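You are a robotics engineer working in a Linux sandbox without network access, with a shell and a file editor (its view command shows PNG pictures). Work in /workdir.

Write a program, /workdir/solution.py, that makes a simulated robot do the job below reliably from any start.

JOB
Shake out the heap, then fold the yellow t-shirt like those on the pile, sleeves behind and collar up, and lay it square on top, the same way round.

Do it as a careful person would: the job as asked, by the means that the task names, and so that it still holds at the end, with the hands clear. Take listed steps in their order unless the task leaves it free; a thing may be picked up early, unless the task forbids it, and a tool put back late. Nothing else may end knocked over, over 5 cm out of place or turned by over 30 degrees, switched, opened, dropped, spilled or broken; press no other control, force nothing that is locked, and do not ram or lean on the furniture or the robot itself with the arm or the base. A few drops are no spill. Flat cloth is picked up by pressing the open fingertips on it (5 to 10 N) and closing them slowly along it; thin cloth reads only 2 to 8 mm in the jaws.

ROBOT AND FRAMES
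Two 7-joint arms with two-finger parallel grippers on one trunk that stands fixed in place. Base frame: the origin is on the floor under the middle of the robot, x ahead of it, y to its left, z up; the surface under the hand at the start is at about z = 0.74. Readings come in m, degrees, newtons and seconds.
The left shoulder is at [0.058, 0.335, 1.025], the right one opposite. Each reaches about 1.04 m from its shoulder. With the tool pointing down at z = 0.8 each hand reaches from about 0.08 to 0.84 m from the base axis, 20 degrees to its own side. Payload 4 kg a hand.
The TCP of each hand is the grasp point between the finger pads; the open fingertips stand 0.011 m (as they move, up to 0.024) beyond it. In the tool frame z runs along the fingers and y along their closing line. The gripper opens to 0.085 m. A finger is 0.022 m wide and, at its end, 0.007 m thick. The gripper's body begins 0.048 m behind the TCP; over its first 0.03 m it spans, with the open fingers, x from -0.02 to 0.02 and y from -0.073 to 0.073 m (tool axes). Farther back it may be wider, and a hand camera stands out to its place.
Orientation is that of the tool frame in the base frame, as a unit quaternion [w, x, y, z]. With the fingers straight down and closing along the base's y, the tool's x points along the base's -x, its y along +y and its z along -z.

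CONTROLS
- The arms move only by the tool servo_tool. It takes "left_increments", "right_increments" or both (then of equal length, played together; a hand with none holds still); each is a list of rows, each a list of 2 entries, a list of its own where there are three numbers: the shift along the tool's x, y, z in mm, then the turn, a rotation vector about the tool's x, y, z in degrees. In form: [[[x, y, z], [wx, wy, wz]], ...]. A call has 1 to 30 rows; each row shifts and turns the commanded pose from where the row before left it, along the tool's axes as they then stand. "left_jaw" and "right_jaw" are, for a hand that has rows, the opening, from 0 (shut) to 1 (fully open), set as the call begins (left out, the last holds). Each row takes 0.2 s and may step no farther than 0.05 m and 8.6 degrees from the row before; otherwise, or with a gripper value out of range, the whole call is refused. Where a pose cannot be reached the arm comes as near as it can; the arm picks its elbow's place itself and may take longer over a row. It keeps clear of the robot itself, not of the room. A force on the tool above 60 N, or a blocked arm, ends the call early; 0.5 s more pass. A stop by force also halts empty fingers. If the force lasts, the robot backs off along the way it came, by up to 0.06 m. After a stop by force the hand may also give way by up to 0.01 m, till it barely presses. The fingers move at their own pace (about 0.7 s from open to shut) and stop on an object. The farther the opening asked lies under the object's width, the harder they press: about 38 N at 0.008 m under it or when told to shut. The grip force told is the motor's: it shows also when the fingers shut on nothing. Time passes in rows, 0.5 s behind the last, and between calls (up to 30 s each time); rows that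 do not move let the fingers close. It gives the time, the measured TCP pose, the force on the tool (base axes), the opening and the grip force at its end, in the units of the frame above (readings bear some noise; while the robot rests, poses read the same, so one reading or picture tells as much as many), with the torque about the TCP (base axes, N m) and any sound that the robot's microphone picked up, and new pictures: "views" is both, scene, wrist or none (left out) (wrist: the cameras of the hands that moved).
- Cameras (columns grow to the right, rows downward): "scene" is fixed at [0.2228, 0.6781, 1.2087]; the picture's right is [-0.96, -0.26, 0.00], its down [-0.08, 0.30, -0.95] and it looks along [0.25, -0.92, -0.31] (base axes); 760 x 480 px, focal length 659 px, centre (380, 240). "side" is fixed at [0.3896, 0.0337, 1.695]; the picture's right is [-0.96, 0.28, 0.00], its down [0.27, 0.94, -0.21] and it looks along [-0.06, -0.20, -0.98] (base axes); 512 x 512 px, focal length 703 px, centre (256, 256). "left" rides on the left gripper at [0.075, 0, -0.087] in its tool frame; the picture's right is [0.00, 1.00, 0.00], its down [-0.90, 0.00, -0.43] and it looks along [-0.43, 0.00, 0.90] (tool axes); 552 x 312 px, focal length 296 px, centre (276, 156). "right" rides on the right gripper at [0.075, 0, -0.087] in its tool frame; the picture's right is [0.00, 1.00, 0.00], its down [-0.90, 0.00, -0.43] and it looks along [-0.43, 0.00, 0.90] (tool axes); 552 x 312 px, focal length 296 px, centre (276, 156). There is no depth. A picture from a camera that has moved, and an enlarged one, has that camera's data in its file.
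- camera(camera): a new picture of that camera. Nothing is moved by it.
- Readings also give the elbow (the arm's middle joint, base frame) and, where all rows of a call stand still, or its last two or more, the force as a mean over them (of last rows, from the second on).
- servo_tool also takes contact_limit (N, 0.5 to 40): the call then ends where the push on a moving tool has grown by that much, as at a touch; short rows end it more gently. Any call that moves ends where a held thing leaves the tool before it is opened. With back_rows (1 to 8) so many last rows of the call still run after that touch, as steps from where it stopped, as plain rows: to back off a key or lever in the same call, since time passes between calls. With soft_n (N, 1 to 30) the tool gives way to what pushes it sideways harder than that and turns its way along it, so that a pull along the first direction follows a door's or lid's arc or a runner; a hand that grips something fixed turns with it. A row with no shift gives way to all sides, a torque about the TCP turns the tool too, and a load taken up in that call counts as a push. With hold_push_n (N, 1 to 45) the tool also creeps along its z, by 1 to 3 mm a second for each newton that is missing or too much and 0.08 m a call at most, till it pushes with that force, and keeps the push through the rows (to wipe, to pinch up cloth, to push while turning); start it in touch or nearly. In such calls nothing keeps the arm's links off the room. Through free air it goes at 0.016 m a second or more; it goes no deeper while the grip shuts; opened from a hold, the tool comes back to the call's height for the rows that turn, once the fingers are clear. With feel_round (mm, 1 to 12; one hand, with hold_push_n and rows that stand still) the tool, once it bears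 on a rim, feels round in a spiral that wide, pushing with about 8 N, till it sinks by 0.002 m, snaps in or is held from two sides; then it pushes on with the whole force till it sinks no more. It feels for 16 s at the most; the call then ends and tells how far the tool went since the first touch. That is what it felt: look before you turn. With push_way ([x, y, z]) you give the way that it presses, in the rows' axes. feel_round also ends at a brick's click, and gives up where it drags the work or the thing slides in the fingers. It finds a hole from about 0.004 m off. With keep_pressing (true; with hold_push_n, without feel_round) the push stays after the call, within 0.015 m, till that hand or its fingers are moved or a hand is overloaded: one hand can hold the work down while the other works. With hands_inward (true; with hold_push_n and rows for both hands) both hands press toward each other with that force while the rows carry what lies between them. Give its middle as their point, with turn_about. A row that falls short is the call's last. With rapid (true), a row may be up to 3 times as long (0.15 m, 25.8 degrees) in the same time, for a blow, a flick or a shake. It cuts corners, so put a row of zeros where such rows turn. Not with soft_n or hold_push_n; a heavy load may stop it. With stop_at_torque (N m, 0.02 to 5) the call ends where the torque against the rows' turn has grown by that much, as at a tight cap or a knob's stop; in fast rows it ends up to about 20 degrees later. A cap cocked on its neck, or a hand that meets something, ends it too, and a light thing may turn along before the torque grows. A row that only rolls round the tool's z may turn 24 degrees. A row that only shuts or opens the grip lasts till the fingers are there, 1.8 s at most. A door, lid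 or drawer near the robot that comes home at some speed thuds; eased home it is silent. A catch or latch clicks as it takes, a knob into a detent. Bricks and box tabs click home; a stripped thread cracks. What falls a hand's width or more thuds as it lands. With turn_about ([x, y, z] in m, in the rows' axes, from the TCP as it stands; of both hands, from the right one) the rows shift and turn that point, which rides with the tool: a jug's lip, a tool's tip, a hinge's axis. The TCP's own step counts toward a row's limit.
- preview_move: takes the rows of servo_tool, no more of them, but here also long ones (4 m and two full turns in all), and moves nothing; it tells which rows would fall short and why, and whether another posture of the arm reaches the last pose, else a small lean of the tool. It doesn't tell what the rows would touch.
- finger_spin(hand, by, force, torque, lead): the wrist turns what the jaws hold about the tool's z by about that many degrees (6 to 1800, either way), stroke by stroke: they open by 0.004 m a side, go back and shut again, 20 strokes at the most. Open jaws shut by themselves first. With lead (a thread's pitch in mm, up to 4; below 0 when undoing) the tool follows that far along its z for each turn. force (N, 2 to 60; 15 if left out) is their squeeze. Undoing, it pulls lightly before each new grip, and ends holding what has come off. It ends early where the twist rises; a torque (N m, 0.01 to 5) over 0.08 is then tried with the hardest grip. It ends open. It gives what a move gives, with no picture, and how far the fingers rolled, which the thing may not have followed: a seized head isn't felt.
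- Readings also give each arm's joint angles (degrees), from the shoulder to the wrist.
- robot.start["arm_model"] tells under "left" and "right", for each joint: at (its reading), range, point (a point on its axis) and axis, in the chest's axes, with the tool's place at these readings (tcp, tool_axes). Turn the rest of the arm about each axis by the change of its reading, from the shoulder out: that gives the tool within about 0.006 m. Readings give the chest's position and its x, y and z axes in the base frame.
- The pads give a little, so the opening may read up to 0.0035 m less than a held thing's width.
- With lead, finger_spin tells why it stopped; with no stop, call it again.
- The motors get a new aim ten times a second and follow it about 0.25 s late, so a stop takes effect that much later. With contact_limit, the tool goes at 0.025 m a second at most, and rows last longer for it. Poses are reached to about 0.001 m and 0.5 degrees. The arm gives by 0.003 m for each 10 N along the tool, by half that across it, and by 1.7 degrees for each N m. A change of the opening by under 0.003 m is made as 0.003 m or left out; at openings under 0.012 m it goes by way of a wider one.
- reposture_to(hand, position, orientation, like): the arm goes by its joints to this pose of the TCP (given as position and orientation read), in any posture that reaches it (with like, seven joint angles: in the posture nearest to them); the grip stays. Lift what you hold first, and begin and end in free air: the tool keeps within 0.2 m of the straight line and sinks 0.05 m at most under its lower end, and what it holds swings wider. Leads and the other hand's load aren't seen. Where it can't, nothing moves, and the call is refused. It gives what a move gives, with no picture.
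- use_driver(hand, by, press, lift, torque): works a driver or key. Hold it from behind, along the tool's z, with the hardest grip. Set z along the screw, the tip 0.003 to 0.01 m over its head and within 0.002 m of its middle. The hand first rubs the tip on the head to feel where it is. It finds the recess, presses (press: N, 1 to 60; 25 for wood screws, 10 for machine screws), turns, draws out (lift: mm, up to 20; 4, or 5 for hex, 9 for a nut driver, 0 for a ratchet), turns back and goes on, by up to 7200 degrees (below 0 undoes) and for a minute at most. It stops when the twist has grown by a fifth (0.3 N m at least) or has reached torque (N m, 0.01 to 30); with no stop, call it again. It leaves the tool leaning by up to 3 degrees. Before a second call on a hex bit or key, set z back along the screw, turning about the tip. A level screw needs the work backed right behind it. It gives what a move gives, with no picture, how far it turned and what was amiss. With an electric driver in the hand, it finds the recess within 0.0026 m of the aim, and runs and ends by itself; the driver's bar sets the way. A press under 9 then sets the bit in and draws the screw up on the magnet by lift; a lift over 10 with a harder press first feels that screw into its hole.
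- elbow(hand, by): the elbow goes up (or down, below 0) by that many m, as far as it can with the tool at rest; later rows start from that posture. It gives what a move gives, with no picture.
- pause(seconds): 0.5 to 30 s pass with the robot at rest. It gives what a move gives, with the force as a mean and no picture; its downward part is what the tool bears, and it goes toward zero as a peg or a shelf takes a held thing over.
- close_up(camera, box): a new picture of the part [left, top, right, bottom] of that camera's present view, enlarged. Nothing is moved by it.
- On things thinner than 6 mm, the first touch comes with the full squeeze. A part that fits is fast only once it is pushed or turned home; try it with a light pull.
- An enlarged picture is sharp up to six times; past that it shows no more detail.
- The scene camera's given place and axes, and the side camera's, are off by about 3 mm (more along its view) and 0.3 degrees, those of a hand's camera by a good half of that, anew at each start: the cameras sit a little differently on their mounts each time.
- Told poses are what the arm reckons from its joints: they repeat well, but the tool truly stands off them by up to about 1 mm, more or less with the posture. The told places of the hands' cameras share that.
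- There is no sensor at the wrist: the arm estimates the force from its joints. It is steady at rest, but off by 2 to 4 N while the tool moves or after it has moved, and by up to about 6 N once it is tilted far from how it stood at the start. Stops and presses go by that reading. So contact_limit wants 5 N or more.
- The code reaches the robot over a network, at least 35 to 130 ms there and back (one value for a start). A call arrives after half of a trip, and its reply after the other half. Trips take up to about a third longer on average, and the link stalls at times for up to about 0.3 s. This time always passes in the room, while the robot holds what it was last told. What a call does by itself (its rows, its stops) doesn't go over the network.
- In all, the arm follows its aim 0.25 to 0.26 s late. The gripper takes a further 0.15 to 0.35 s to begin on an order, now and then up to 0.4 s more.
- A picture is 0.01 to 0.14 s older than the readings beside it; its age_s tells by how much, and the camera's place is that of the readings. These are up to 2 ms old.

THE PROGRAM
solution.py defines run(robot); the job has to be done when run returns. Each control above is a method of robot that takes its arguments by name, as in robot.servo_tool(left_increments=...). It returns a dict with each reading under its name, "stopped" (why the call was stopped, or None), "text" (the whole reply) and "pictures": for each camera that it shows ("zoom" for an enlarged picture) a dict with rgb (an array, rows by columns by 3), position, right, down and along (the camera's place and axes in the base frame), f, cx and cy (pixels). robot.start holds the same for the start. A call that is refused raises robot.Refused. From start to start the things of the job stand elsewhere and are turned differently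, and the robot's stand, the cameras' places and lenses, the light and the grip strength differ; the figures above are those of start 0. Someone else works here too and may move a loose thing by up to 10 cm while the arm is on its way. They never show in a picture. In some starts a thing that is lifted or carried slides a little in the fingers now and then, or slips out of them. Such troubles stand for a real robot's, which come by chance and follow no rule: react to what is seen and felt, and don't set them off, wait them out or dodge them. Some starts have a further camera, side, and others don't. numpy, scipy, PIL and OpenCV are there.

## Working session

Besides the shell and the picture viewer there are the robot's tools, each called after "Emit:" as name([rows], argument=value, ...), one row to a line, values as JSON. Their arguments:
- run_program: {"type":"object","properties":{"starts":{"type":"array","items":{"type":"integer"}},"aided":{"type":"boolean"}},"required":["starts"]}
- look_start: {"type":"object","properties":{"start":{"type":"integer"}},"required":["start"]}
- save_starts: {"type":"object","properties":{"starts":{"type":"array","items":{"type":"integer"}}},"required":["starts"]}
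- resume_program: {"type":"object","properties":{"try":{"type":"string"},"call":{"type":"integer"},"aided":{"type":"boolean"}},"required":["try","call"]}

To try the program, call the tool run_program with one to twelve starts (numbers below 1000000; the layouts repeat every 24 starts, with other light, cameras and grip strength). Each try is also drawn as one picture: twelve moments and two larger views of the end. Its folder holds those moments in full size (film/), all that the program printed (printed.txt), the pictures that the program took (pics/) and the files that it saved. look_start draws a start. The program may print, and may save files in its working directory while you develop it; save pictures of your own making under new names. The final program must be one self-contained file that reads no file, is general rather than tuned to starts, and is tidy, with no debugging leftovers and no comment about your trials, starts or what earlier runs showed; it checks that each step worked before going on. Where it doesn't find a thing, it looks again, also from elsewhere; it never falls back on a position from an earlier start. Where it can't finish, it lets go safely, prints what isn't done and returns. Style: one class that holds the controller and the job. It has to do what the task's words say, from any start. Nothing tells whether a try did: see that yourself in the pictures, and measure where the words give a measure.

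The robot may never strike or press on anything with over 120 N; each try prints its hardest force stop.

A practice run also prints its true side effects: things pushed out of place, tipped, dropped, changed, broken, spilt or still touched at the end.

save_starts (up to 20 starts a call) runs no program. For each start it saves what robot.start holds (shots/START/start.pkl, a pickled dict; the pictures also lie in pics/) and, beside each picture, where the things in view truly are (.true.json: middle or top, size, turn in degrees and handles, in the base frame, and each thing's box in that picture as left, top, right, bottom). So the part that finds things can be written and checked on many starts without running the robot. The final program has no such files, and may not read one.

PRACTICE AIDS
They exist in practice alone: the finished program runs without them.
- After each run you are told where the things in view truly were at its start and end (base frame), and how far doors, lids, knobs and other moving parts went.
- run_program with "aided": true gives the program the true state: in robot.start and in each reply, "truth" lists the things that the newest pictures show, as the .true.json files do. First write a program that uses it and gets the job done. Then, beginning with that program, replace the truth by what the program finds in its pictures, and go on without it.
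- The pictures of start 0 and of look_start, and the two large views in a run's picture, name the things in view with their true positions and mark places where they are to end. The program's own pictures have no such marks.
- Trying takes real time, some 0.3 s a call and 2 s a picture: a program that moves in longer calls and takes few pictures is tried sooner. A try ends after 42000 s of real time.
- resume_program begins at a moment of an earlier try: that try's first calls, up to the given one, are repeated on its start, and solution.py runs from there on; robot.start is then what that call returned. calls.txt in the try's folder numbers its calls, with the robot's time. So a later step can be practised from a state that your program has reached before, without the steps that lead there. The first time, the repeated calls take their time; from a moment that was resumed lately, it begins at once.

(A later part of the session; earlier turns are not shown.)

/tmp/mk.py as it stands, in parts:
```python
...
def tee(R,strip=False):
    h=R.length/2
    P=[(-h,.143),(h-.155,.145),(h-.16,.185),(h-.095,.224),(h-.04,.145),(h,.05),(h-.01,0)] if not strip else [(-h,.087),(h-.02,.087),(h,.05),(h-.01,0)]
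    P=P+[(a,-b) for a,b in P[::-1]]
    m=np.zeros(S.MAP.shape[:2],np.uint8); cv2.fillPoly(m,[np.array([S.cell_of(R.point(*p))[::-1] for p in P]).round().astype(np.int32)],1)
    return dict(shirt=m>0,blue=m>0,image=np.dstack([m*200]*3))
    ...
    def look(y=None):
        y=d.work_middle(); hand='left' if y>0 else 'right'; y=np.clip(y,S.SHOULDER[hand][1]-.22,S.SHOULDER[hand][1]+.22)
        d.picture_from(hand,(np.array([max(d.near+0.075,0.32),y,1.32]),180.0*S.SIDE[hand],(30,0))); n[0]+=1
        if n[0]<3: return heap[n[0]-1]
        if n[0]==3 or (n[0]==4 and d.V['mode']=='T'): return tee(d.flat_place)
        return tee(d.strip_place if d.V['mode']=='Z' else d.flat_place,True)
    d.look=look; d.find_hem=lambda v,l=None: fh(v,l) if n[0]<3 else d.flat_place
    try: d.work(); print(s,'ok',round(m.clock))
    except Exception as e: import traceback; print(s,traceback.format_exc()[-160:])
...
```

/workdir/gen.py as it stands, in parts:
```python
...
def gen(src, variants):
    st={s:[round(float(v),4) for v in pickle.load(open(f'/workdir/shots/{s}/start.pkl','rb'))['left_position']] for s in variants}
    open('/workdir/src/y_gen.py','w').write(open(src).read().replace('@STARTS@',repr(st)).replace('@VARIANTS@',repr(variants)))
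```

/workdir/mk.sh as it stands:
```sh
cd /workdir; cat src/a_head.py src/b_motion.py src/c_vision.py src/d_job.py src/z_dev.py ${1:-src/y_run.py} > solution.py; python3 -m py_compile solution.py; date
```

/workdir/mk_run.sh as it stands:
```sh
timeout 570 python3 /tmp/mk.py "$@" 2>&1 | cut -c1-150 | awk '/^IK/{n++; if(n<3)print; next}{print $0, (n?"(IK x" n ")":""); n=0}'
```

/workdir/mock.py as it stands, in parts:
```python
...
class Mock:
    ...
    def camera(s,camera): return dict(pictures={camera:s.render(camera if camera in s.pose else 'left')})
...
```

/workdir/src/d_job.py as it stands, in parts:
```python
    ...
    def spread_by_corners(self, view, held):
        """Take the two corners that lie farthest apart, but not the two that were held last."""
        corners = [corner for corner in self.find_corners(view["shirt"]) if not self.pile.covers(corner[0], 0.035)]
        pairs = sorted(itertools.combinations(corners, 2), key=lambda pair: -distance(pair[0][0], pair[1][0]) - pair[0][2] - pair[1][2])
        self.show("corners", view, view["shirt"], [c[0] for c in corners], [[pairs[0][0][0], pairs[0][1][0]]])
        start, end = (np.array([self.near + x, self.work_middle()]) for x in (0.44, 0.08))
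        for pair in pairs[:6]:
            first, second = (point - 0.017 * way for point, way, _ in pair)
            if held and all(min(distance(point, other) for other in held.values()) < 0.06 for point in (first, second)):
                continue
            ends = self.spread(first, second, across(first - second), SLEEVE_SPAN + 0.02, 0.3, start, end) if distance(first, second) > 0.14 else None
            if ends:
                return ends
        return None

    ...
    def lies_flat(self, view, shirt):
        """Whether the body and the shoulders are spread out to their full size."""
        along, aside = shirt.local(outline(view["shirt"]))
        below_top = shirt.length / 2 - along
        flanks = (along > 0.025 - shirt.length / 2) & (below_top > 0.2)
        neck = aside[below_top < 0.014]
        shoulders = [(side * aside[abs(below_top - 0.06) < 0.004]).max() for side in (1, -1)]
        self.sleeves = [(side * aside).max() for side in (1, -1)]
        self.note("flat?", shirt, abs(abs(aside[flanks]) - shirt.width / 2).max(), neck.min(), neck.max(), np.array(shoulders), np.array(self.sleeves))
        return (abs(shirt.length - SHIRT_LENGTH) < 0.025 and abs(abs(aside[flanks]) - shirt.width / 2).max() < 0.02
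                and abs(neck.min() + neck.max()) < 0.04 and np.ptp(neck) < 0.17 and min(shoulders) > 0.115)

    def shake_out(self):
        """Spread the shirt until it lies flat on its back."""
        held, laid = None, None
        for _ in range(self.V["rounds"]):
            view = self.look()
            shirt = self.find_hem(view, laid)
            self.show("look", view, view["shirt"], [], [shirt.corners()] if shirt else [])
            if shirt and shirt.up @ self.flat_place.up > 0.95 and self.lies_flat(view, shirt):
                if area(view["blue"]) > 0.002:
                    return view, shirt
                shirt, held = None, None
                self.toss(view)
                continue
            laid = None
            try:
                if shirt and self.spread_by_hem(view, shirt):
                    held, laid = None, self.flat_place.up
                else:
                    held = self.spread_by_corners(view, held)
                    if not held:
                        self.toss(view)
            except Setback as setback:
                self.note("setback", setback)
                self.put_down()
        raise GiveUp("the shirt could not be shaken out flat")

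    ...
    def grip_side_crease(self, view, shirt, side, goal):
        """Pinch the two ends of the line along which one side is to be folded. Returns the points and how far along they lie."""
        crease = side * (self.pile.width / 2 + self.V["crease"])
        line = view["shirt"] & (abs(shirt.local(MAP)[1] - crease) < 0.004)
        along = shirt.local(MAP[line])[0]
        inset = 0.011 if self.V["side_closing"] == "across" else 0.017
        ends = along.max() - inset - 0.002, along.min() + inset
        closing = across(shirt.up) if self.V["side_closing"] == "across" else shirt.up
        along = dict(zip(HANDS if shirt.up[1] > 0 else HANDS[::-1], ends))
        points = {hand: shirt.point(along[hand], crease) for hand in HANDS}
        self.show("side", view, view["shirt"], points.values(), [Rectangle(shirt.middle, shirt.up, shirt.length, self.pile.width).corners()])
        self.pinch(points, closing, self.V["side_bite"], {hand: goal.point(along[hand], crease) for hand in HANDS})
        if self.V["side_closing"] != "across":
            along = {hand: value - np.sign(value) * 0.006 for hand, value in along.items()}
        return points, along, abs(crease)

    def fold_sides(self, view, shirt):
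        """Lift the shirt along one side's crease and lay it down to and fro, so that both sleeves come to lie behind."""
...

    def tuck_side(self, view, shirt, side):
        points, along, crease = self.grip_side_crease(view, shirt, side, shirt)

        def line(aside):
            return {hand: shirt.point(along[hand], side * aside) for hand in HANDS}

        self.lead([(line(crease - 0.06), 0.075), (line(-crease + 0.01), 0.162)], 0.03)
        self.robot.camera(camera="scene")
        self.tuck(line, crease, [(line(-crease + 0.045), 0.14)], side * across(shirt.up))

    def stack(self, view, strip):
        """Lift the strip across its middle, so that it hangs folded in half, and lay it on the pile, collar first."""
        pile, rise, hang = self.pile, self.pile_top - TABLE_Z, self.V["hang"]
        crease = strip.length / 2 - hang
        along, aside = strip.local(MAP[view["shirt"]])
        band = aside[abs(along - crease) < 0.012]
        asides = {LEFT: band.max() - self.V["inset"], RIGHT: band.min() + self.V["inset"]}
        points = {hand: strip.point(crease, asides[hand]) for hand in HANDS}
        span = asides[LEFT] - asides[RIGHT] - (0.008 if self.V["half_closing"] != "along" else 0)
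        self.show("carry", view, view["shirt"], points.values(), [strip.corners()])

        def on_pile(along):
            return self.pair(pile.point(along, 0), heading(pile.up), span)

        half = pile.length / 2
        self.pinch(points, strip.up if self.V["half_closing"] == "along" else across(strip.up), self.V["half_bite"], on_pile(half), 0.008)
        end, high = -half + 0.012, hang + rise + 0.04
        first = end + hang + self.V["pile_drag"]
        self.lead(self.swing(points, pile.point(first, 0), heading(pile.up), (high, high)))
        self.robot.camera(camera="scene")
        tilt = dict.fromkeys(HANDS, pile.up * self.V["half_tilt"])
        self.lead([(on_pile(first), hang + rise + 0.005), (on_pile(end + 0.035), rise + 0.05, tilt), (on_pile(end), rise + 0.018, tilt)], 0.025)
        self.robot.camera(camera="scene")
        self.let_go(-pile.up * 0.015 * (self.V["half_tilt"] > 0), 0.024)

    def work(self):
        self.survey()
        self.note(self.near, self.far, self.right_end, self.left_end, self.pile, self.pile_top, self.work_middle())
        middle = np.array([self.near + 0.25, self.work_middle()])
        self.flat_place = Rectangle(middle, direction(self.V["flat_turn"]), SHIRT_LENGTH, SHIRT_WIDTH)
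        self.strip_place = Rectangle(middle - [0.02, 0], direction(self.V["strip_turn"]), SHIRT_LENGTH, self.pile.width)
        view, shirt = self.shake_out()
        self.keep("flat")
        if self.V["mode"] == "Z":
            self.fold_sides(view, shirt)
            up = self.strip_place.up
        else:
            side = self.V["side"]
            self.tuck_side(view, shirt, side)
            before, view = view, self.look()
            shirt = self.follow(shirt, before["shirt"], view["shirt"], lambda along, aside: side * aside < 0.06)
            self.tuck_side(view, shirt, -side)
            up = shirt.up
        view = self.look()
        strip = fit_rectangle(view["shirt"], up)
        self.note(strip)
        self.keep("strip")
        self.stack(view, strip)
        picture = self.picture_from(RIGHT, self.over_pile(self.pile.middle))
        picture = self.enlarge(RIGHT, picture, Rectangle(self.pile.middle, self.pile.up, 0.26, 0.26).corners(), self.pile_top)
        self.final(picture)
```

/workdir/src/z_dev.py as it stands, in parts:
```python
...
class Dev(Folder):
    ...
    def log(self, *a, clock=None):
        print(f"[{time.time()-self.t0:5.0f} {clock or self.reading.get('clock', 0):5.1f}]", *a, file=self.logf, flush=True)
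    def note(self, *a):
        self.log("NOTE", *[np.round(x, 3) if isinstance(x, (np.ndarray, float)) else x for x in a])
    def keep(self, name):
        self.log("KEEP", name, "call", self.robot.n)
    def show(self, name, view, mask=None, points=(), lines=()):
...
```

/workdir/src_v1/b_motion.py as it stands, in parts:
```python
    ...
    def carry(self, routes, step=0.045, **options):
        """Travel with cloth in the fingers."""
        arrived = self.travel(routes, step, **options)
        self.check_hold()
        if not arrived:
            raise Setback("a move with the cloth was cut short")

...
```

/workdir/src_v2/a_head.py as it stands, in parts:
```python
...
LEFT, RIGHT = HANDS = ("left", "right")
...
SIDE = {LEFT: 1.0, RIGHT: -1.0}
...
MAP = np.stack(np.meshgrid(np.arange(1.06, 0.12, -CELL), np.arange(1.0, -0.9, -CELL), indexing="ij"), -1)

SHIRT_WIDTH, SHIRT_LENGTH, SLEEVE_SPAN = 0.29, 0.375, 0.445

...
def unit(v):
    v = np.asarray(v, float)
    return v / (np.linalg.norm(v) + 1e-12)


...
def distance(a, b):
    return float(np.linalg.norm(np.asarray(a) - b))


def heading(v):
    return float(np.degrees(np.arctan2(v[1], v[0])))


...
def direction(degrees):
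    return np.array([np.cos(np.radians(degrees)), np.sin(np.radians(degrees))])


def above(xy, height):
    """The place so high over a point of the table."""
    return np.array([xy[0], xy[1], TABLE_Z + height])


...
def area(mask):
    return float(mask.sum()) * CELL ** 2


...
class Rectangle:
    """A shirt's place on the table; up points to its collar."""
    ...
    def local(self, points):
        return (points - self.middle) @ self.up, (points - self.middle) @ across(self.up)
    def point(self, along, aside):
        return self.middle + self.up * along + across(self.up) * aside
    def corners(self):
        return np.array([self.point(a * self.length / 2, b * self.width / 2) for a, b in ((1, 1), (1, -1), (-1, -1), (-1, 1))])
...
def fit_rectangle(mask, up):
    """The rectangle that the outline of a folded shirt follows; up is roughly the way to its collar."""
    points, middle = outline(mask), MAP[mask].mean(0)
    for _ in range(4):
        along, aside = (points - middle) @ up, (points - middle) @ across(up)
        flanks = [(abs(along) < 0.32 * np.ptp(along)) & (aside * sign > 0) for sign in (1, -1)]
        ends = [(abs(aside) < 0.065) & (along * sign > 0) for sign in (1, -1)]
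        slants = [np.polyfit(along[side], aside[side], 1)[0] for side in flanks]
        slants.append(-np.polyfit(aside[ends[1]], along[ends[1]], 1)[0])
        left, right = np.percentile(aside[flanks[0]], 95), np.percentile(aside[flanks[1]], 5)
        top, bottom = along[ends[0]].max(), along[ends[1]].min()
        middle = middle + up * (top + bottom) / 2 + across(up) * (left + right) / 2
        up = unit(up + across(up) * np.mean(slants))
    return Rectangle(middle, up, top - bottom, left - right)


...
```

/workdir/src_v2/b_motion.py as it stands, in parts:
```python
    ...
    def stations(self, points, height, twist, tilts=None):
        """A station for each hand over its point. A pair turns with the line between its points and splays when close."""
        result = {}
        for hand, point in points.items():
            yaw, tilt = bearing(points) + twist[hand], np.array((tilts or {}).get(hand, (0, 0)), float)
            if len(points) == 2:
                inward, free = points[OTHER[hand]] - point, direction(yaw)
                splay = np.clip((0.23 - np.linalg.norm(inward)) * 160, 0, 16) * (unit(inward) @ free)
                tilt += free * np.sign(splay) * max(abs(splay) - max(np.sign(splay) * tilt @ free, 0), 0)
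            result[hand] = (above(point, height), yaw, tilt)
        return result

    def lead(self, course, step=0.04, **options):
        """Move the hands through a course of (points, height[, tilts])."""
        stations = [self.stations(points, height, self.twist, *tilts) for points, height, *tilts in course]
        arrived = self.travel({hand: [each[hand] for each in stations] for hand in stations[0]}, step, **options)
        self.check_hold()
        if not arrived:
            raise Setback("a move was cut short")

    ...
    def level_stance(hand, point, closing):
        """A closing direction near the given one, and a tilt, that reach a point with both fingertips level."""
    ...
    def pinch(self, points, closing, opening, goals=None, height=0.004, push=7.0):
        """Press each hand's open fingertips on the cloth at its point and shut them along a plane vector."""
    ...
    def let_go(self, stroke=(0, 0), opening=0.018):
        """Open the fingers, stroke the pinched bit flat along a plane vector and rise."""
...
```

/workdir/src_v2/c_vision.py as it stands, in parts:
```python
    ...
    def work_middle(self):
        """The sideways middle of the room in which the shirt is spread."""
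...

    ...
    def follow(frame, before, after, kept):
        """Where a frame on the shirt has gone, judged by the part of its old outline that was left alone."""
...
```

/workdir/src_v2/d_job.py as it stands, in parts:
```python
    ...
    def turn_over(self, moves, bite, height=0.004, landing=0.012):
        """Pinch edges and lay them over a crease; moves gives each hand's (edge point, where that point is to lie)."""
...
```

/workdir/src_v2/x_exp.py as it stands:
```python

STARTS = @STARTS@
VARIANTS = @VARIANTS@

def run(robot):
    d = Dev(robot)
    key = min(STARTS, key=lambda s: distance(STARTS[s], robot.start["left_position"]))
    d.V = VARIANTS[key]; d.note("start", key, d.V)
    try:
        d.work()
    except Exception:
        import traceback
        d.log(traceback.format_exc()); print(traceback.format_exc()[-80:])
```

Emit:
run_program(starts=[2,3,4,6,8,12,13,16], aided=true)

```text
start 2: the program ran to its end; ended at 223 s after 95 calls; force stops 0; side effects: none; picture: runs/011_start2/film.png
truly, at the start (base frame, m): yellow t-shirt middle [0.604, 0.017, 0.774], its own corners (two of the hem, then the upper outer ends) [[0.503, -0.008, 0.742], [0.597, -0.015, 0.741], [0.682, -0.041, 0.743], [0.564, 0.113, 0.741]], the middle of its top edge [0.7, 0.063, 0.751], 23% lying open; folded yellow t-shirt middle [0.489, -0.303, 0.778], turned -78.0 degrees; folded yellow t-shirt middle [0.492, -0.296, 0.758], turned -79.0 degrees; pile board middle [0.492, -0.3, 0.744], turned -78.0 degrees
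truly, at the end (base frame, m): yellow t-shirt middle [0.533, 0.049, 0.746], its own corners (two of the hem, then the upper outer ends) [[0.351, 0.045, 0.756], [0.52, -0.132, 0.767], [0.668, 0.008, 0.747], [0.454, 0.2, 0.741]], the middle of its top edge [0.661, 0.166, 0.742], 80% lying open; folded yellow t-shirt middle [0.489, -0.303, 0.778], turned -78.0 degrees; folded yellow t-shirt middle [0.492, -0.296, 0.758], turned -79.0 degrees; pile board middle [0.492, -0.3, 0.744], turned -78.0 degrees
 be shaken out flat")
<run_path>.GiveUp: the shirt could not be shaken out flat

start 3: the program ran to its end; ended at 204 s after 95 calls; force stops 0; side effects: none; picture: runs/011_start3/film.png
truly, at the start (base frame, m): yellow t-shirt middle [0.531, 0.027, 0.774], its own corners (two of the hem, then the upper outer ends) [[0.428, 0.01, 0.742], [0.522, -0.005, 0.741], [0.604, -0.037, 0.743], [0.499, 0.125, 0.741]], the middle of its top edge [0.63, 0.065, 0.751], 23% lying open; folded yellow t-shirt middle [0.631, -0.268, 0.778], turned -111.0 degrees; folded yellow t-shirt middle [0.631, -0.268, 0.758], turned -113.0 degrees; pile board middle [0.635, -0.268, 0.744], turned -112.0 degrees
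truly, at the end (base frame, m): yellow t-shirt middle [0.532, 0.091, 0.746], its own corners (two of the hem, then the upper outer ends) [[0.351, 0.111, 0.768], [0.525, -0.076, 0.758], [0.676, 0.024, 0.741], [0.499, 0.257, 0.741]], the middle of its top edge [0.664, 0.2, 0.742], 81% lying open; folded yellow t-shirt middle [0.631, -0.268, 0.778], turned -111.0 degrees; folded yellow t-shirt middle [0.631, -0.268, 0.758], turned -113.0 degrees; pile board middle [0.635, -0.268, 0.744], turned -112.0 degrees
 be shaken out flat")
<run_path>.GiveUp: the shirt could not be shaken out flat

start 4: the program ran to its end; ended at 152 s after 66 calls; force stops 0; side effects: none; picture: runs/011_start4/film.png
truly, at the start (base frame, m): yellow t-shirt middle [0.555, 0.062, 0.774], its own corners (two of the hem, then the upper outer ends) [[0.453, 0.084, 0.742], [0.535, 0.036, 0.741], [0.601, -0.024, 0.743], [0.561, 0.166, 0.741]], the middle of its top edge [0.662, 0.062, 0.751], 23% lying open; folded yellow t-shirt middle [0.566, -0.266, 0.778], turned -95.0 degrees; folded yellow t-shirt middle [0.569, -0.263, 0.758], turned -96.0 degrees; pile board middle [0.57, -0.264, 0.744], turned -95.0 degrees
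truly, at the end (base frame, m): yellow t-shirt middle [0.567, -0.271, 0.798], its own corners (two of the hem, then the upper outer ends) [[0.593, -0.17, 0.774], [0.547, -0.293, 0.796], [0.653, -0.337, 0.786], [0.609, -0.182, 0.794]], the middle of its top edge [0.677, -0.28, 0.779], 40% lying open; folded yellow t-shirt middle [0.566, -0.266, 0.778], turned -95.0 degrees; folded yellow t-shirt middle [0.569, -0.263, 0.758], turned -96.0 degrees; pile board middle [0.57, -0.264, 0.744], turned -95.0 degrees

start 6: the program ran to its end; ended at 173 s after 76 calls; force stops 0; side effects: none; picture: runs/011_start6/film.png
truly, at the start (base frame, m): yellow t-shirt middle [0.513, 0.025, 0.774], its own corners (two of the hem, then the upper outer ends) [[0.417, -0.015, 0.742], [0.511, -0.008, 0.741], [0.599, -0.02, 0.743], [0.459, 0.114, 0.741]], the middle of its top edge [0.6, 0.086, 0.751], 23% lying open; folded yellow t-shirt middle [0.457, -0.295, 0.778], turned -97.0 degrees; folded yellow t-shirt middle [0.459, -0.293, 0.758], turned -98.0 degrees; pile board middle [0.46, -0.294, 0.744], turned -97.0 degrees
truly, at the end (base frame, m): yellow t-shirt middle [0.453, -0.298, 0.789], its own corners (two of the hem, then the upper outer ends) [[0.516, -0.211, 0.767], [0.526, -0.423, 0.752], [0.471, -0.395, 0.78], [0.484, -0.163, 0.741]], the middle of its top edge [0.546, -0.327, 0.794], 39% lying open; folded yellow t-shirt middle [0.457, -0.295, 0.778], turned -97.0 degrees; folded yellow t-shirt middle [0.459, -0.293, 0.758], turned -98.0 degrees; pile board middle [0.46, -0.294, 0.744], turned -97.0 degrees

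start 8: the program ran to its end; ended at 231 s after 101 calls; force stops 0; side effects: child tee is still touched; picture: runs/011_start8/film.png
truly, at the start (base frame, m): yellow t-shirt middle [0.622, 0.042, 0.774], its own corners (two of the hem, then the upper outer ends) [[0.52, 0.018, 0.742], [0.615, 0.01, 0.741], [0.7, -0.016, 0.743], [0.583, 0.138, 0.741]], the middle of its top edge [0.718, 0.087, 0.751], 22% lying open; folded yellow t-shirt middle [0.582, -0.26, 0.778], turned -100.0 degrees; folded yellow t-shirt middle [0.584, -0.259, 0.758], turned -101.0 degrees; pile board middle [0.586, -0.259, 0.744], turned -100.0 degrees
truly, at the end (base frame, m): yellow t-shirt middle [0.547, 0.13, 0.75], its own corners (two of the hem, then the upper outer ends) [[0.371, 0.11, 0.773], [0.457, 0.01, 0.741], [0.579, 0.238, 0.741], [0.648, 0.168, 0.746]], the middle of its top edge [0.678, 0.22, 0.742], 45% lying open; folded yellow t-shirt middle [0.577, -0.247, 0.758], turned -101.0 degrees; pile board middle [0.579, -0.248, 0.744], turned -100.0 degrees; folded yellow t-shirt middle [0.575, -0.249, 0.778], turned -99.0 degrees
oth is not in the fingers")
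<run_path>.Setback: the cloth is not in the fingers

start 12: the program ran to its end; ended at 212 s after 95 calls; force stops 0; side effects: none; picture: runs/011_start12/film.png
truly, at the start (base frame, m): yellow t-shirt middle [0.544, 0.018, 0.774], its own corners (two of the hem, then the upper outer ends) [[0.441, 0.001, 0.742], [0.535, -0.014, 0.741], [0.617, -0.046, 0.743], [0.512, 0.116, 0.741]], the middle of its top edge [0.643, 0.056, 0.751], 23% lying open; folded yellow t-shirt middle [0.538, -0.252, 0.778], turned -91.0 degrees; folded yellow t-shirt middle [0.542, -0.25, 0.758], turned -93.0 degrees; pile board middle [0.542, -0.251, 0.744], turned -92.0 degrees
truly, at the end (base frame, m): yellow t-shirt middle [0.486, 0.076, 0.746], its own corners (two of the hem, then the upper outer ends) [[0.302, 0.109, 0.772], [0.472, -0.08, 0.75], [0.643, 0.039, 0.764], [0.445, 0.25, 0.741]], the middle of its top edge [0.629, 0.164, 0.742], 79% lying open; folded yellow t-shirt middle [0.533, -0.244, 0.778], turned -91.0 degrees; folded yellow t-shirt middle [0.537, -0.241, 0.758], turned -92.0 degrees; pile board middle [0.537, -0.242, 0.744], turned -91.0 degrees
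 be shaken out flat")
<run_path>.GiveUp: the shirt could not be shaken out flat

start 13: the program ran to its end; ended at 152 s after 66 calls; force stops 0; side effects: none; picture: runs/011_start13/film.png
truly, at the start (base frame, m): yellow t-shirt middle [0.531, -0.044, 0.774], its own corners (two of the hem, then the upper outer ends) [[0.43, -0.069, 0.742], [0.524, -0.076, 0.741], [0.609, -0.102, 0.743], [0.491, 0.052, 0.741]], the middle of its top edge [0.627, 0.002, 0.751], 23% lying open; folded yellow t-shirt middle [0.558, -0.279, 0.778], turned -79.0 degrees; folded yellow t-shirt middle [0.56, -0.272, 0.758], turned -81.0 degrees; pile board middle [0.561, -0.276, 0.744], turned -80.0 degrees
truly, at the end (base frame, m): yellow t-shirt middle [0.558, -0.285, 0.793], its own corners (two of the hem, then the upper outer ends) [[0.559, -0.142, 0.742], [0.606, -0.328, 0.79], [0.621, -0.309, 0.79], [0.654, -0.173, 0.755]], the middle of its top edge [0.629, -0.376, 0.755], 42% lying open; folded yellow t-shirt middle [0.558, -0.279, 0.778], turned -79.0 degrees; folded yellow t-shirt middle [0.56, -0.272, 0.758], turned -81.0 degrees; pile board middle [0.561, -0.276, 0.744], turned -80.0 degrees

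start 16: the program ran to its end; ended at 207 s after 95 calls; force stops 0; side effects: none; picture: runs/011_start16/film.png
truly, at the start (base frame, m): yellow t-shirt middle [0.627, 0.001, 0.774], its own corners (two of the hem, then the upper outer ends) [[0.529, -0.034, 0.742], [0.624, -0.031, 0.741], [0.711, -0.048, 0.743], [0.578, 0.092, 0.741]], the middle of its top edge [0.718, 0.057, 0.751], 23% lying open; folded yellow t-shirt middle [0.557, -0.315, 0.778], turned -99.0 degrees; folded yellow t-shirt middle [0.559, -0.313, 0.758], turned -100.0 degrees; pile board middle [0.56, -0.314, 0.744], turned -99.0 degrees
truly, at the end (base frame, m): yellow t-shirt middle [0.579, 0.04, 0.746], its own corners (two of the hem, then the upper outer ends) [[0.397, 0.056, 0.769], [0.55, -0.152, 0.762], [0.723, -0.019, 0.741], [0.534, 0.182, 0.741]], the middle of its top edge [0.706, 0.156, 0.742], 81% lying open; folded yellow t-shirt middle [0.557, -0.315, 0.778], turned -99.0 degrees; folded yellow t-shirt middle [0.559, -0.313, 0.758], turned -100.0 degrees; pile board middle [0.56, -0.314, 0.744], turned -99.0 degrees
 be shaken out flat")
<run_path>.GiveUp: the shirt could not be shaken out flat
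```

```bash
cd /workdir; python3 mm.py 160 '^r.*(look|carry)|s99' 260 0 011_start2 011_start3 011_start4 011_start6 011_start8 011_start12 011_start13 011_start16; grep -a "NOTE flat\|NOTE span" runs/011_start{2,3,4}/log.txt | cut -c10-150
```

```text
start2/log.txt:[  527  45.8] NOTE span 0.419
start2/log.txt:[ 1140  77.8] NOTE span 0.236
start2/log.txt:[ 1494  93.6] NOTE flat? R([0.534 0.041] 45.4 L0.347 W0.278) 0.006 -0.078 0.052 [0.145 0.136] [0.198 0.201]
start2/log.txt:[ 1862 110.2] NOTE span 0.236
start2/log.txt:[ 2143 127.1] NOTE flat? R([0.545 0.055] 43.7 L0.344 W0.272) 0.011 -0.079 0.043 [0.159 0.163] [0.204 0.179]
start2/log.txt:[ 2515 142.1] NOTE span 0.231
start2/log.txt:[ 2788 158.4] NOTE flat? R([0.541 0.053] 46.1 L0.343 W0.280) 0.011 -0.082 0.042 [0.142 0.166] [0.188 0.177]
start2/log.txt:[ 3268 175.7] NOTE span 0.255
start2/log.txt:[ 3571 193.1] NOTE flat? R([0.538 0.059] 46.7 L0.345 W0.277) 0.009 -0.078 0.046 [0.142 0.167] [0.181 0.177]
start2/log.txt:[ 3702 209.8] NOTE span 0.255
start3/log.txt:[  482  41.8] NOTE span 0.401
start3/log.txt:[  974  72.9] NOTE span 0.255
start3/log.txt:[ 1335  88.2] NOTE flat? R([0.532 0.086] 39.7 L0.340 W0.272) 0.01 -0.074 0.064 [0.137 0.128] [0.196 0.175]
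start3/log.txt:[ 1744 104.6] NOTE span 0.238
start3/log.txt:[ 2017 119.7] NOTE flat? R([0.538 0.094] 41.8 L0.341 W0.279) 0.007 -0.065 0.051 [0.163 0.163] [0.207 0.181]
start3/log.txt:[ 2403 132.9] NOTE span 0.255
start3/log.txt:[ 2742 148.1] NOTE flat? R([0.532 0.096] 40.3 L0.341 W0.285) 0.007 -0.066 0.05 [0.161 0.164] [0.201 0.189]
start3/log.txt:[ 3261 163.7] NOTE span 0.255
start3/log.txt:[ 3585 178.9] NOTE flat? R([0.532 0.098] 40.3 L0.335 W0.279) 0.011 -0.082 0.04 [0.161 0.174] [0.189 0.196]
start3/log.txt:[ 3664 191.3] NOTE span 0.255
start4/log.txt:[  424  44.5] NOTE span 0.34
start4/log.txt:[  904  76.5] NOTE span 0.257
start4/log.txt:[ 1228  92.5] NOTE flat? R([0.593 0.074] 44.3 L0.351 W0.275) 0.006 -0.084 0.059 [0.174 0.164] [0.211 0.231]
```

View /workdir/v/m.png

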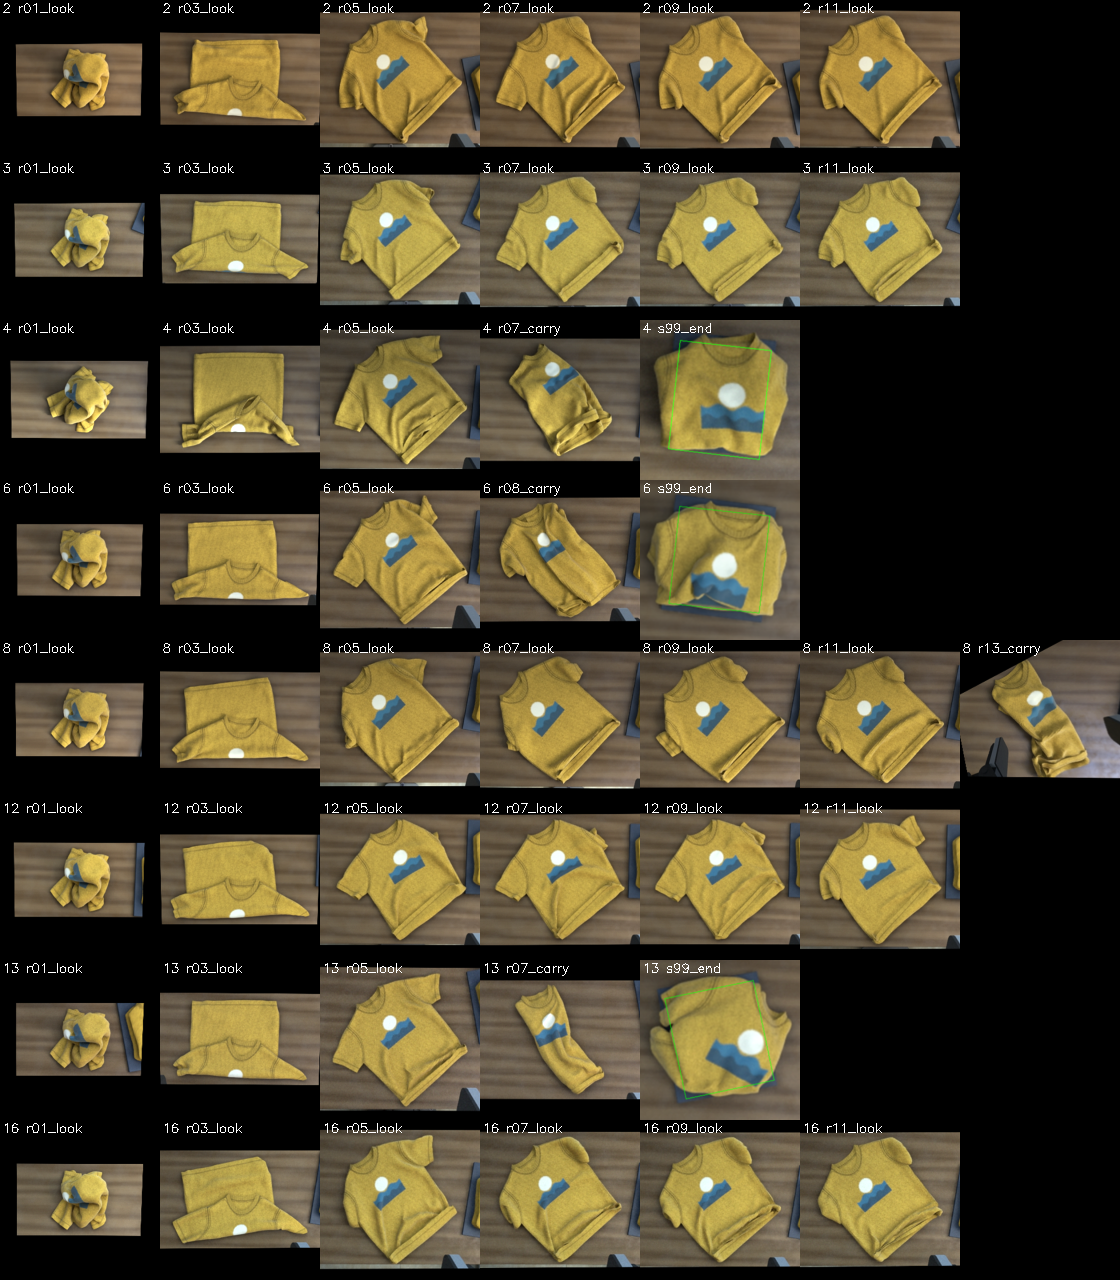

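```bash
cd /workdir && python3 - <<'E'
import cv2,numpy as np,glob
rows=[]
for s in (4,13,6):
    r=f'runs/011_start{s}/'
    sc=sorted(glob.glob(r+'pics/*scene.png'))[1:]
    ims=[cv2.resize(cv2.imread(f)[60:460,130:730],(360,240)) for f in sc[:2]]
    for f in sorted(glob.glob(r+'s*side.png'))[-1:]+sorted(glob.glob(r+'s*carry.png')):
        i=cv2.imread(f); ims.append(cv2.resize(i[:580,150:760],(252,240)))
    ims.append(cv2.resize(cv2.imread(sc[-3])[60:460,130:730],(360,240)))
    rows.append(np.hstack(ims))
cv2.imwrite('v/m.png',np.vstack(rows))
E
for s in 4 13; do grep -a -A9 "TRUTH side" runs/011_start$s/log.txt | grep -av TRUTH | cut -c14-190; grep -a "NOTE R" runs/011_start$s/log.txt; done
```

```text
 #39 servo_tool rows=8 {'rapid': True, 'left_jaw': 0.32941176470588235, 'right_jaw': 0.32941176470588235} | l 0.6297 0.2286 0.9050 F 0.7 -0.9 0.6 w 28.5 | r 0.4237 0.0236 0.9043
 #40 servo_tool rows=5 {} | l 0.6298 0.2281 0.7662 F 0.5 1.6 6.0 w 28.5 | r 0.4236 0.0235 0.7674 F -0.5 0.0 5.8 w 28.5 
 #41 servo_tool rows=3 {'hold_push_n': 7.0} | l 0.6298 0.2280 0.7661 F 0.0 2.1 6.8 w 28.5 | r 0.4236 0.0236 0.7672 F 0.2 -0.1 6.5 w 28.5 
 #42 servo_tool rows=2 {'hold_push_n': 7.0, 'left_jaw': 0.0, 'right_jaw': 0.0} | l 0.6299 0.2271 0.7664 F 1.1 1.2 6.9 w 2.5 | r 0.4240 0.0242 0.7675 F 2.1 0.4 7.2 w 2.5 
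 #43 servo_tool rows=16 {} | l 0.6580 0.2439 1.1184 F -1.9 1.0 2.9 w 2.5 | r 0.4198 0.1039 1.1175 F 1.6 0.4 -0.4 w 2.5 
 #45 servo_tool rows=12 {} | l 0.7405 0.0996 0.9277 F -0.7 -1.1 0.7 w 2.5 | r 0.5038 -0.0419 0.9277 F 1.5 1.6 -0.2 w 2.5 
 #47 servo_tool rows=10 {} | l 0.6612 0.2415 0.7740 F -1.3 0.5 0.2 w 2.5 | r 0.4199 0.0991 0.7731 F 0.5 -0.1 0.4 w 2.5 
 #48 servo_tool rows=2 {'left_jaw': 0.2117647058823529, 'right_jaw': 0.2117647058823529} | l 0.6613 0.2418 0.7741 F -0.9 0.8 0.1 w 18.5 | r 0.4197 0.1000 0.7731 F 0.6 -0.1 0.6 w
 #49 servo_tool rows=3 {} | l 0.6615 0.2403 0.8645 F 0.1 0.1 0.4 w 18.5 | r 0.4208 0.1000 0.8630 F 1.0 0.6 0.2 w 18.5 
[ 1820 123.2] NOTE R([0.59  0.111] 33.2 L0.353 W0.211)
 #39 servo_tool rows=6 {'rapid': True, 'left_jaw': 0.3764705882352941, 'right_jaw': 0.3764705882352941} | l 0.6089 0.1032 0.9052 F -1.5 0.5 -1.4 w 31.6 | r 0.3812 -0.1117 0.9056
 #40 servo_tool rows=5 {} | l 0.6083 0.1039 0.7659 F 0.0 -0.5 3.9 w 31.6 | r 0.3807 -0.1128 0.7672 F -3.6 -1.1 7.8 w 31.9 
 #41 servo_tool rows=3 {'hold_push_n': 7.0} | l 0.6087 0.1037 0.7657 F -2.3 0.2 7.4 w 31.9 | r 0.3806 -0.1128 0.7673 F -3.1 -0.9 6.6 w 31.9 
 #42 servo_tool rows=2 {'hold_push_n': 7.0, 'left_jaw': 0.0, 'right_jaw': 0.0} | l 0.6087 0.1032 0.7665 F -1.4 -1.4 6.9 w 3.7 | r 0.3815 -0.1123 0.7683 F 0.8 0.7 5.5 w 4.7 
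 #43 servo_tool rows=14 {} | l 0.6163 0.0972 1.1120 F -1.7 -0.2 0.2 w 3.7 | r 0.3479 -0.0598 1.1155 F -2.0 -0.5 0.2 w 4.3 
 #45 servo_tool rows=13 {} | l 0.5219 0.2608 0.9018 F -1.2 -0.1 -1.1 w 3.7 | r 0.2514 0.1037 0.9066 F -1.1 0.6 1.1 w 4.3 
 #47 servo_tool rows=11 {} | l 0.6126 0.1043 0.7700 F -1.7 1.0 4.9 w 3.7 | r 0.3413 -0.0536 0.7731 F -2.5 1.1 1.0 w 4.3 
 #48 servo_tool rows=2 {'left_jaw': 0.2117647058823529, 'right_jaw': 0.2117647058823529} | l 0.6127 0.1041 0.7708 F -2.0 -0.2 0.3 w 18.3 | r 0.3412 -0.0536 0.7726 F -2.6 0.8 0.5
 #49 servo_tool rows=3 {} | l 0.6126 0.1044 0.8585 F -0.2 0.1 -0.6 w 18.3 | r 0.3416 -0.0529 0.8618 F -2.2 1.2 1.6 w 18.3 
[ 2159 120.2] NOTE R([0.461 0.081] 60.9 L0.368 W0.194)
```

View /workdir/v/m.png

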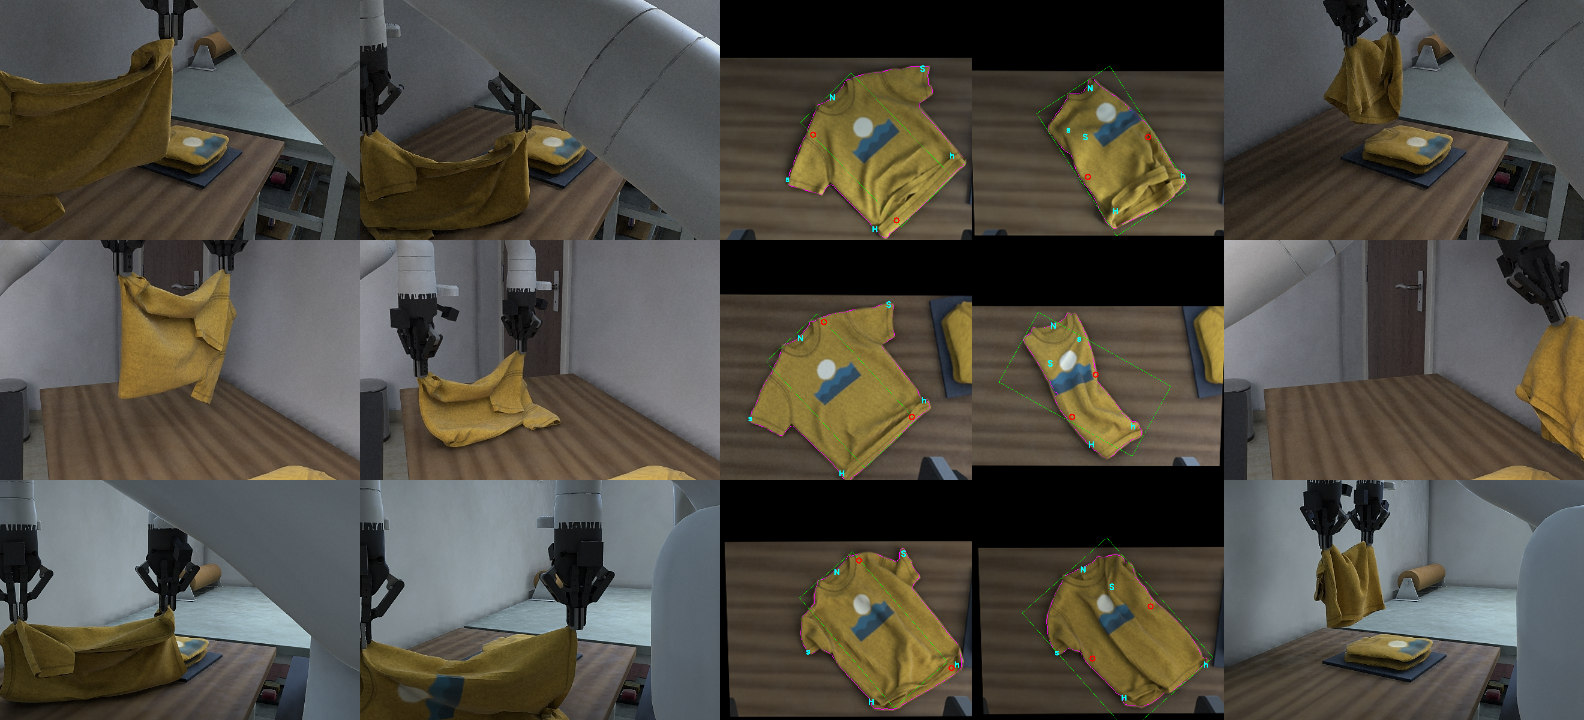

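```bash
cd /workdir && python3 - <<'E'
s=open('src/b_motion.py').read()
s=s.replace("result[hand] = (above(point, height), yaw, tilt)","result[hand] = (above(point, height[hand] if isinstance(height, dict) else height), yaw, tilt)")
open('src/b_motion.py','w').write(s)
s=open('src/d_job.py').read()
s=s.replace('''for x in (0.44, 0.08))''','''for x in ((0.06, 0.43) if self.V["mode"] == "Z" else (0.44, 0.08)))''')
s=s.replace('''if area(view["blue"]) > 0.002:''','''if (area(view["blue"]) > 0.002) == (self.V["mode"] == "Z"):''')
s=s.replace('''abs(shirt.length - SHIRT_LENGTH) < 0.025''','''abs(shirt.length - SHIRT_LENGTH) < 0.022''')
s=s.replace('''        if self.V["side_closing"] != "across":
            along = {hand: value - np.sign(value) * 0.006 for hand, value in along.items()}
''','''        along = {hand: value + np.sign(value) * self.V["taut"] / 2 for hand, value in along.items()}
''')
a=s.index('    def tuck_side'); b=s.index('    def stack')
s=s[:a]+'''    def turn_over(self, moves, bite, height=0.004, landing=0.012, taut=0.0):
        """Pinch the cloth and lay it over a crease; moves gives each hand's point and that point's mirror image."""
        way = unit(sum(goal - point for point, goal in moves.values()))
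        starts = {hand: point for hand, (point, _) in moves.items()}
        apart = unit(starts[LEFT] - starts[RIGHT]) * taut / 2
        ends = {hand: goal - way * bite / 2 + SIDE[hand] * apart for hand, (_, goal) in moves.items()}
        self.pinch(starts, way, bite, ends, height)
        radius = {hand: distance(starts[hand], ends[hand]) / 2 for hand in moves}
        course = [({hand: starts[hand] + (ends[hand] - starts[hand]) * (1 - np.cos(angle)) / 2 for hand in moves},
                   {hand: height + (landing - height) * angle / np.pi + self.V["rise"] * radius[hand] * np.sin(angle) for hand in moves})
                  for angle in np.linspace(0, np.pi, 7 + int(max(radius.values()) / 0.025))[1:]]
        self.lead(course[:len(course) // 2])
        self.robot.camera(camera="scene")
        self.lead(course[len(course) // 2:])
        self.let_go(way * self.V["stroke"], self.V["release"])

    def fold_side(self, view, shirt, side):
        """Fold the hem's corner and the sleeve of one side onto the back."""
        crease, bite = self.pile.width / 2 + self.V["crease"], self.V["side_bite"]
        along, aside = shirt.local(MAP[view["shirt"]])
        moves = []
        for at, most in ((0.018 - shirt.length / 2, 1), (shirt.length / 2 - self.V["arm_at"], self.V["arm_out"])):
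            out = min((side * aside[abs(along - at) < 0.005]).max() - bite / 2, most)
            moves.append((shirt.point(at, side * out), shirt.point(at, side * (2 * crease - out))))
        self.show("side", view, view["shirt"], [p for m in moves for p in m], [Rectangle(shirt.middle, shirt.up, shirt.length, 2 * crease).corners()])
        self.turn_over(dict(zip(HANDS, moves if shirt.up[1] < 0 else moves[::-1])), bite, taut=self.V["taut"])
        before, view = view, self.look()
        shirt = self.follow(shirt, before["shirt"], view["shirt"], lambda along, aside: side * aside < 0.06)
        self.note("side", shirt)
        return view, shirt

    def fold_in_half(self, view, strip):
        """Lay the shoulders over onto the hem and a little beyond."""
        crease, bite = strip.length / 2 - self.V["upper"], self.V["fold_bite"]
        along, aside = strip.local(MAP[view["shirt"]])
        moves = {}
        for hand in HANDS:
            out = -SIDE[hand] * (self.pile.width / 2 - self.V["fold_inset"])
            at = along[abs(aside - out) < 0.005].max() - bite / 2
            moves[hand] = strip.point(at, out), strip.point(2 * crease - at, out)
        self.show("half", view, view["shirt"], [p for m in moves.values() for p in m], [strip.corners()])
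        self.turn_over(moves, bite, 0.008, 0.02)
        view = self.look()
        return view, fit_rectangle(view["shirt"], -strip.up)

'''+s[b:]
s=s.replace('''        crease = strip.length / 2 - hang
''','''        crease = max(strip.length / 2 - hang, self.V["half_bite"] / 2 - strip.length / 2)
        hang = strip.length / 2 - crease
''')
s=s.replace("band = aside[abs(along - crease) < 0.012]","band = aside[abs(along - crease - 0.01) < 0.012]")
a=s.index('        middle = np.array([self.near + 0.25'); b=s.index('        self.note(strip)')
s=s[:a]+'''        middle = np.array([self.near + 0.245, self.work_middle()])
        self.flat_place = Rectangle(middle, direction(self.V["flat_turn"]), SHIRT_LENGTH, SHIRT_WIDTH)
        self.strip_place = Rectangle(middle - [0.02, 0], direction(self.V["strip_turn"]), SHIRT_LENGTH, self.pile.width)
        view, shirt = self.shake_out()
        self.keep("flat")
        if self.V["mode"] == "Z":
            self.fold_sides(view, shirt)
            view = self.look()
            strip = fit_rectangle(view["shirt"], self.strip_place.up)
        else:
            for side in (1, -1):
                view, shirt = self.fold_side(view, shirt, side)
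            self.keep("strip")
            view, strip = self.fold_in_half(view, shirt)
'''+s[b:]
s=s.replace('''        self.keep("strip")
        self.stack''','''        self.keep("ready")
        self.stack''')
open('src/d_job.py','w').write(s)
s=open('src/a_head.py').read()
s=s.replace("0.29, 0.375, 0.445","0.285, 0.385, 0.445")
s=s.replace('''        flanks = [(abs(along) < 0.32 * np.ptp(along)) & (aside * sign > 0) for sign in (1, -1)]
        ends = [(abs(aside) < 0.065) & (along * sign > 0) for sign in (1, -1)]
        slants = [np.polyfit(along[side], aside[side], 1)[0] for side in flanks]
        slants.append(-np.polyfit(aside[ends[1]], along[ends[1]], 1)[0])
''','''        flanks = [(abs(along) < 0.32 * np.ptp(along)) & (aside * sign > 0) for sign in (1, -1)]
        ends = [(abs(aside) < 0.065) & (along * sign > 0.35 * np.ptp(along)) for sign in (1, -1)]
        slants = [np.polyfit(along[side], aside[side], 1)[0] for side in flanks]
        if np.ptp(along) < 0.3:
            slants.append(-np.polyfit(aside[ends[1]], along[ends[1]], 1)[0])
''')
open('src/a_head.py','w').write(s)
E
cat > g1.py <<'E'
from gen import gen
B=dict(rounds=4,drag=0.04,flat_turn=45,strip_turn=30,mode='Z',side=1,crease=-0.002,side_closing='across',side_bite=0.024,z_height=0.0,z_over=0.0,side_tilt=0,taut=0.014,
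       hang=0.195,inset=0.017,half_closing='along',half_bite=0.028,pile_drag=0.005,half_tilt=0,
       rise=0.8,stroke=0.0,release=0.018,arm_at=0.09,arm_out=0.16,upper=0.21,fold_bite=0.026,fold_inset=0.018)
def V(**k): return {**B,**k}
def E(**k): return V(**{**dict(mode='E',flat_turn=-142,taut=0.004,crease=-0.003),**k})
VS={
 2:V(),
 3:V(side=-1,z_height=-0.015,half_tilt=25),
 13:V(side_closing='along',side_bite=0.028,taut=-0.008,z_height=-0.015),
 16:V(side_tilt=25,z_over=0.012,taut=0.02),
 4:E(),
 6:E(arm_out=1,arm_at=0.11),
 8:E(side_bite=0.018,half_tilt=25),
 12:E(arm_out=1,arm_at=0.11,side_bite=0.018,rise=0.95,fold_bite=0.02),
 18:E(arm_at=0.065,arm_out=0.145,release=0.03,half_bite=0.036),
 21:E(rise=0.95,stroke=0.012,flat_turn=-135),
}
if __name__=='__main__': gen('src/x_exp.py',VS)
E
python3 - <<'E'
s=open('/tmp/mk.py').read()
a=s.index("        if n[0]<3: return heap"); b=s.index("    try: d.work()")
s=s[:a]+'''        if n[0]==1: return heap[0]
        if n[0]==2: return tee(second())
        if d.V['mode']=='Z': return tee(d.flat_place) if n[0]==3 else tee(d.strip_place,True)
        if n[0]<5: return {**tee(d.flat_place),'blue':np.zeros(1)}
        if n[0]==5: return tee(d.flat_place,True)
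        p=d.flat_place; return tee(S.Rectangle(p.point(p.length/2-d.V['upper']*1.5,0),-p.up,d.V['upper'],.17),True)
    second=lambda:S.Rectangle(np.array([d.near+(.35 if d.V['mode']=='Z' else .17),d.work_middle()]),S.direction(3 if d.V['mode']=='Z' else 177),.385,.285)
    d.follow=lambda fr,*a:fr
    d.look=look; d.find_hem=lambda v,l=None: None if n[0]==1 else second() if n[0]==2 else d.flat_place
'''+s[b:]
open('/tmp/mk.py','w').write(s)
E
python3 g1.py; sh mk.sh src/y_gen.py; sh mk_run.sh 2 3 13 16 4 6 8 12 18 21
```

```text
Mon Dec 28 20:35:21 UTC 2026
2 ok 86 
3 ok 88 
13 ok 86 
16 ok 88 
IK right [0.675 0.058 1.048] 0.003 0.7 [  29.   64.  101.    2. -114.  105.  -64.]
4 ok 109 (IK x1)
6 ok 110 
8 ok 110 
12 ok 111 
18 ok 110 
IK right [0.652 0.196 0.873] 0.003 0.7 [ 37.  78.  82.   2. -98.  90. -82.]
21 ok 112 (IK x1)
```

```bash
cd /workdir && python3 - <<'E'
s=open('src/z_dev.py').read()
s=s.replace("    def keep(","""    def pinch(self, points, closing, *a, **k):
        st = {h: self.level_stance(h, p, closing) for h, p in points.items()}
        self.log("PINCH", {h[0]: (points[h].round(3).tolist(), round(l - heading(closing)), round(float(np.linalg.norm(t)))) for h, (l, t) in st.items()})
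        super().pinch(points, closing, *a, **k)
    def keep(""")
open('src/z_dev.py','w').write(s)
E
sh mk.sh src/y_gen.py; sh mk_run.sh 4; grep -a PINCH /tmp/mock/log.txt
```

```text
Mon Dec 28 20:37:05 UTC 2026
IK right [0.675 0.058 1.048] 0.003 0.7 [  29.   64.  101.    2. -114.  105.  -64.]
4 ok 109 (IK x1)
[    0   2.2] PINCH {'l': ([0.555, 0.161], 0, 0), 'r': ([0.593, -0.019], 0, 0)}
[    3  28.0] PINCH {'l': ([0.721, 0.218], 0, 0), 'r': ([0.706, -0.039], 0, 3)}
[    4  48.8] PINCH {'l': ([0.825, 0.104], -10, 24), 'r': ([0.625, -0.089], 0, 0)}
[    5  62.2] PINCH {'l': ([0.664, 0.311], 0, 0), 'r': ([0.428, 0.163], 0, 0)}
[    6  75.4] PINCH {'l': ([0.43, 0.047], 0, 0), 'r': ([0.513, -0.06], 0, 0)}
[    8  91.4] PINCH {'l': ([0.59, 0.176], 0, 0), 'r': ([0.676, 0.064], 20, 12)}
```

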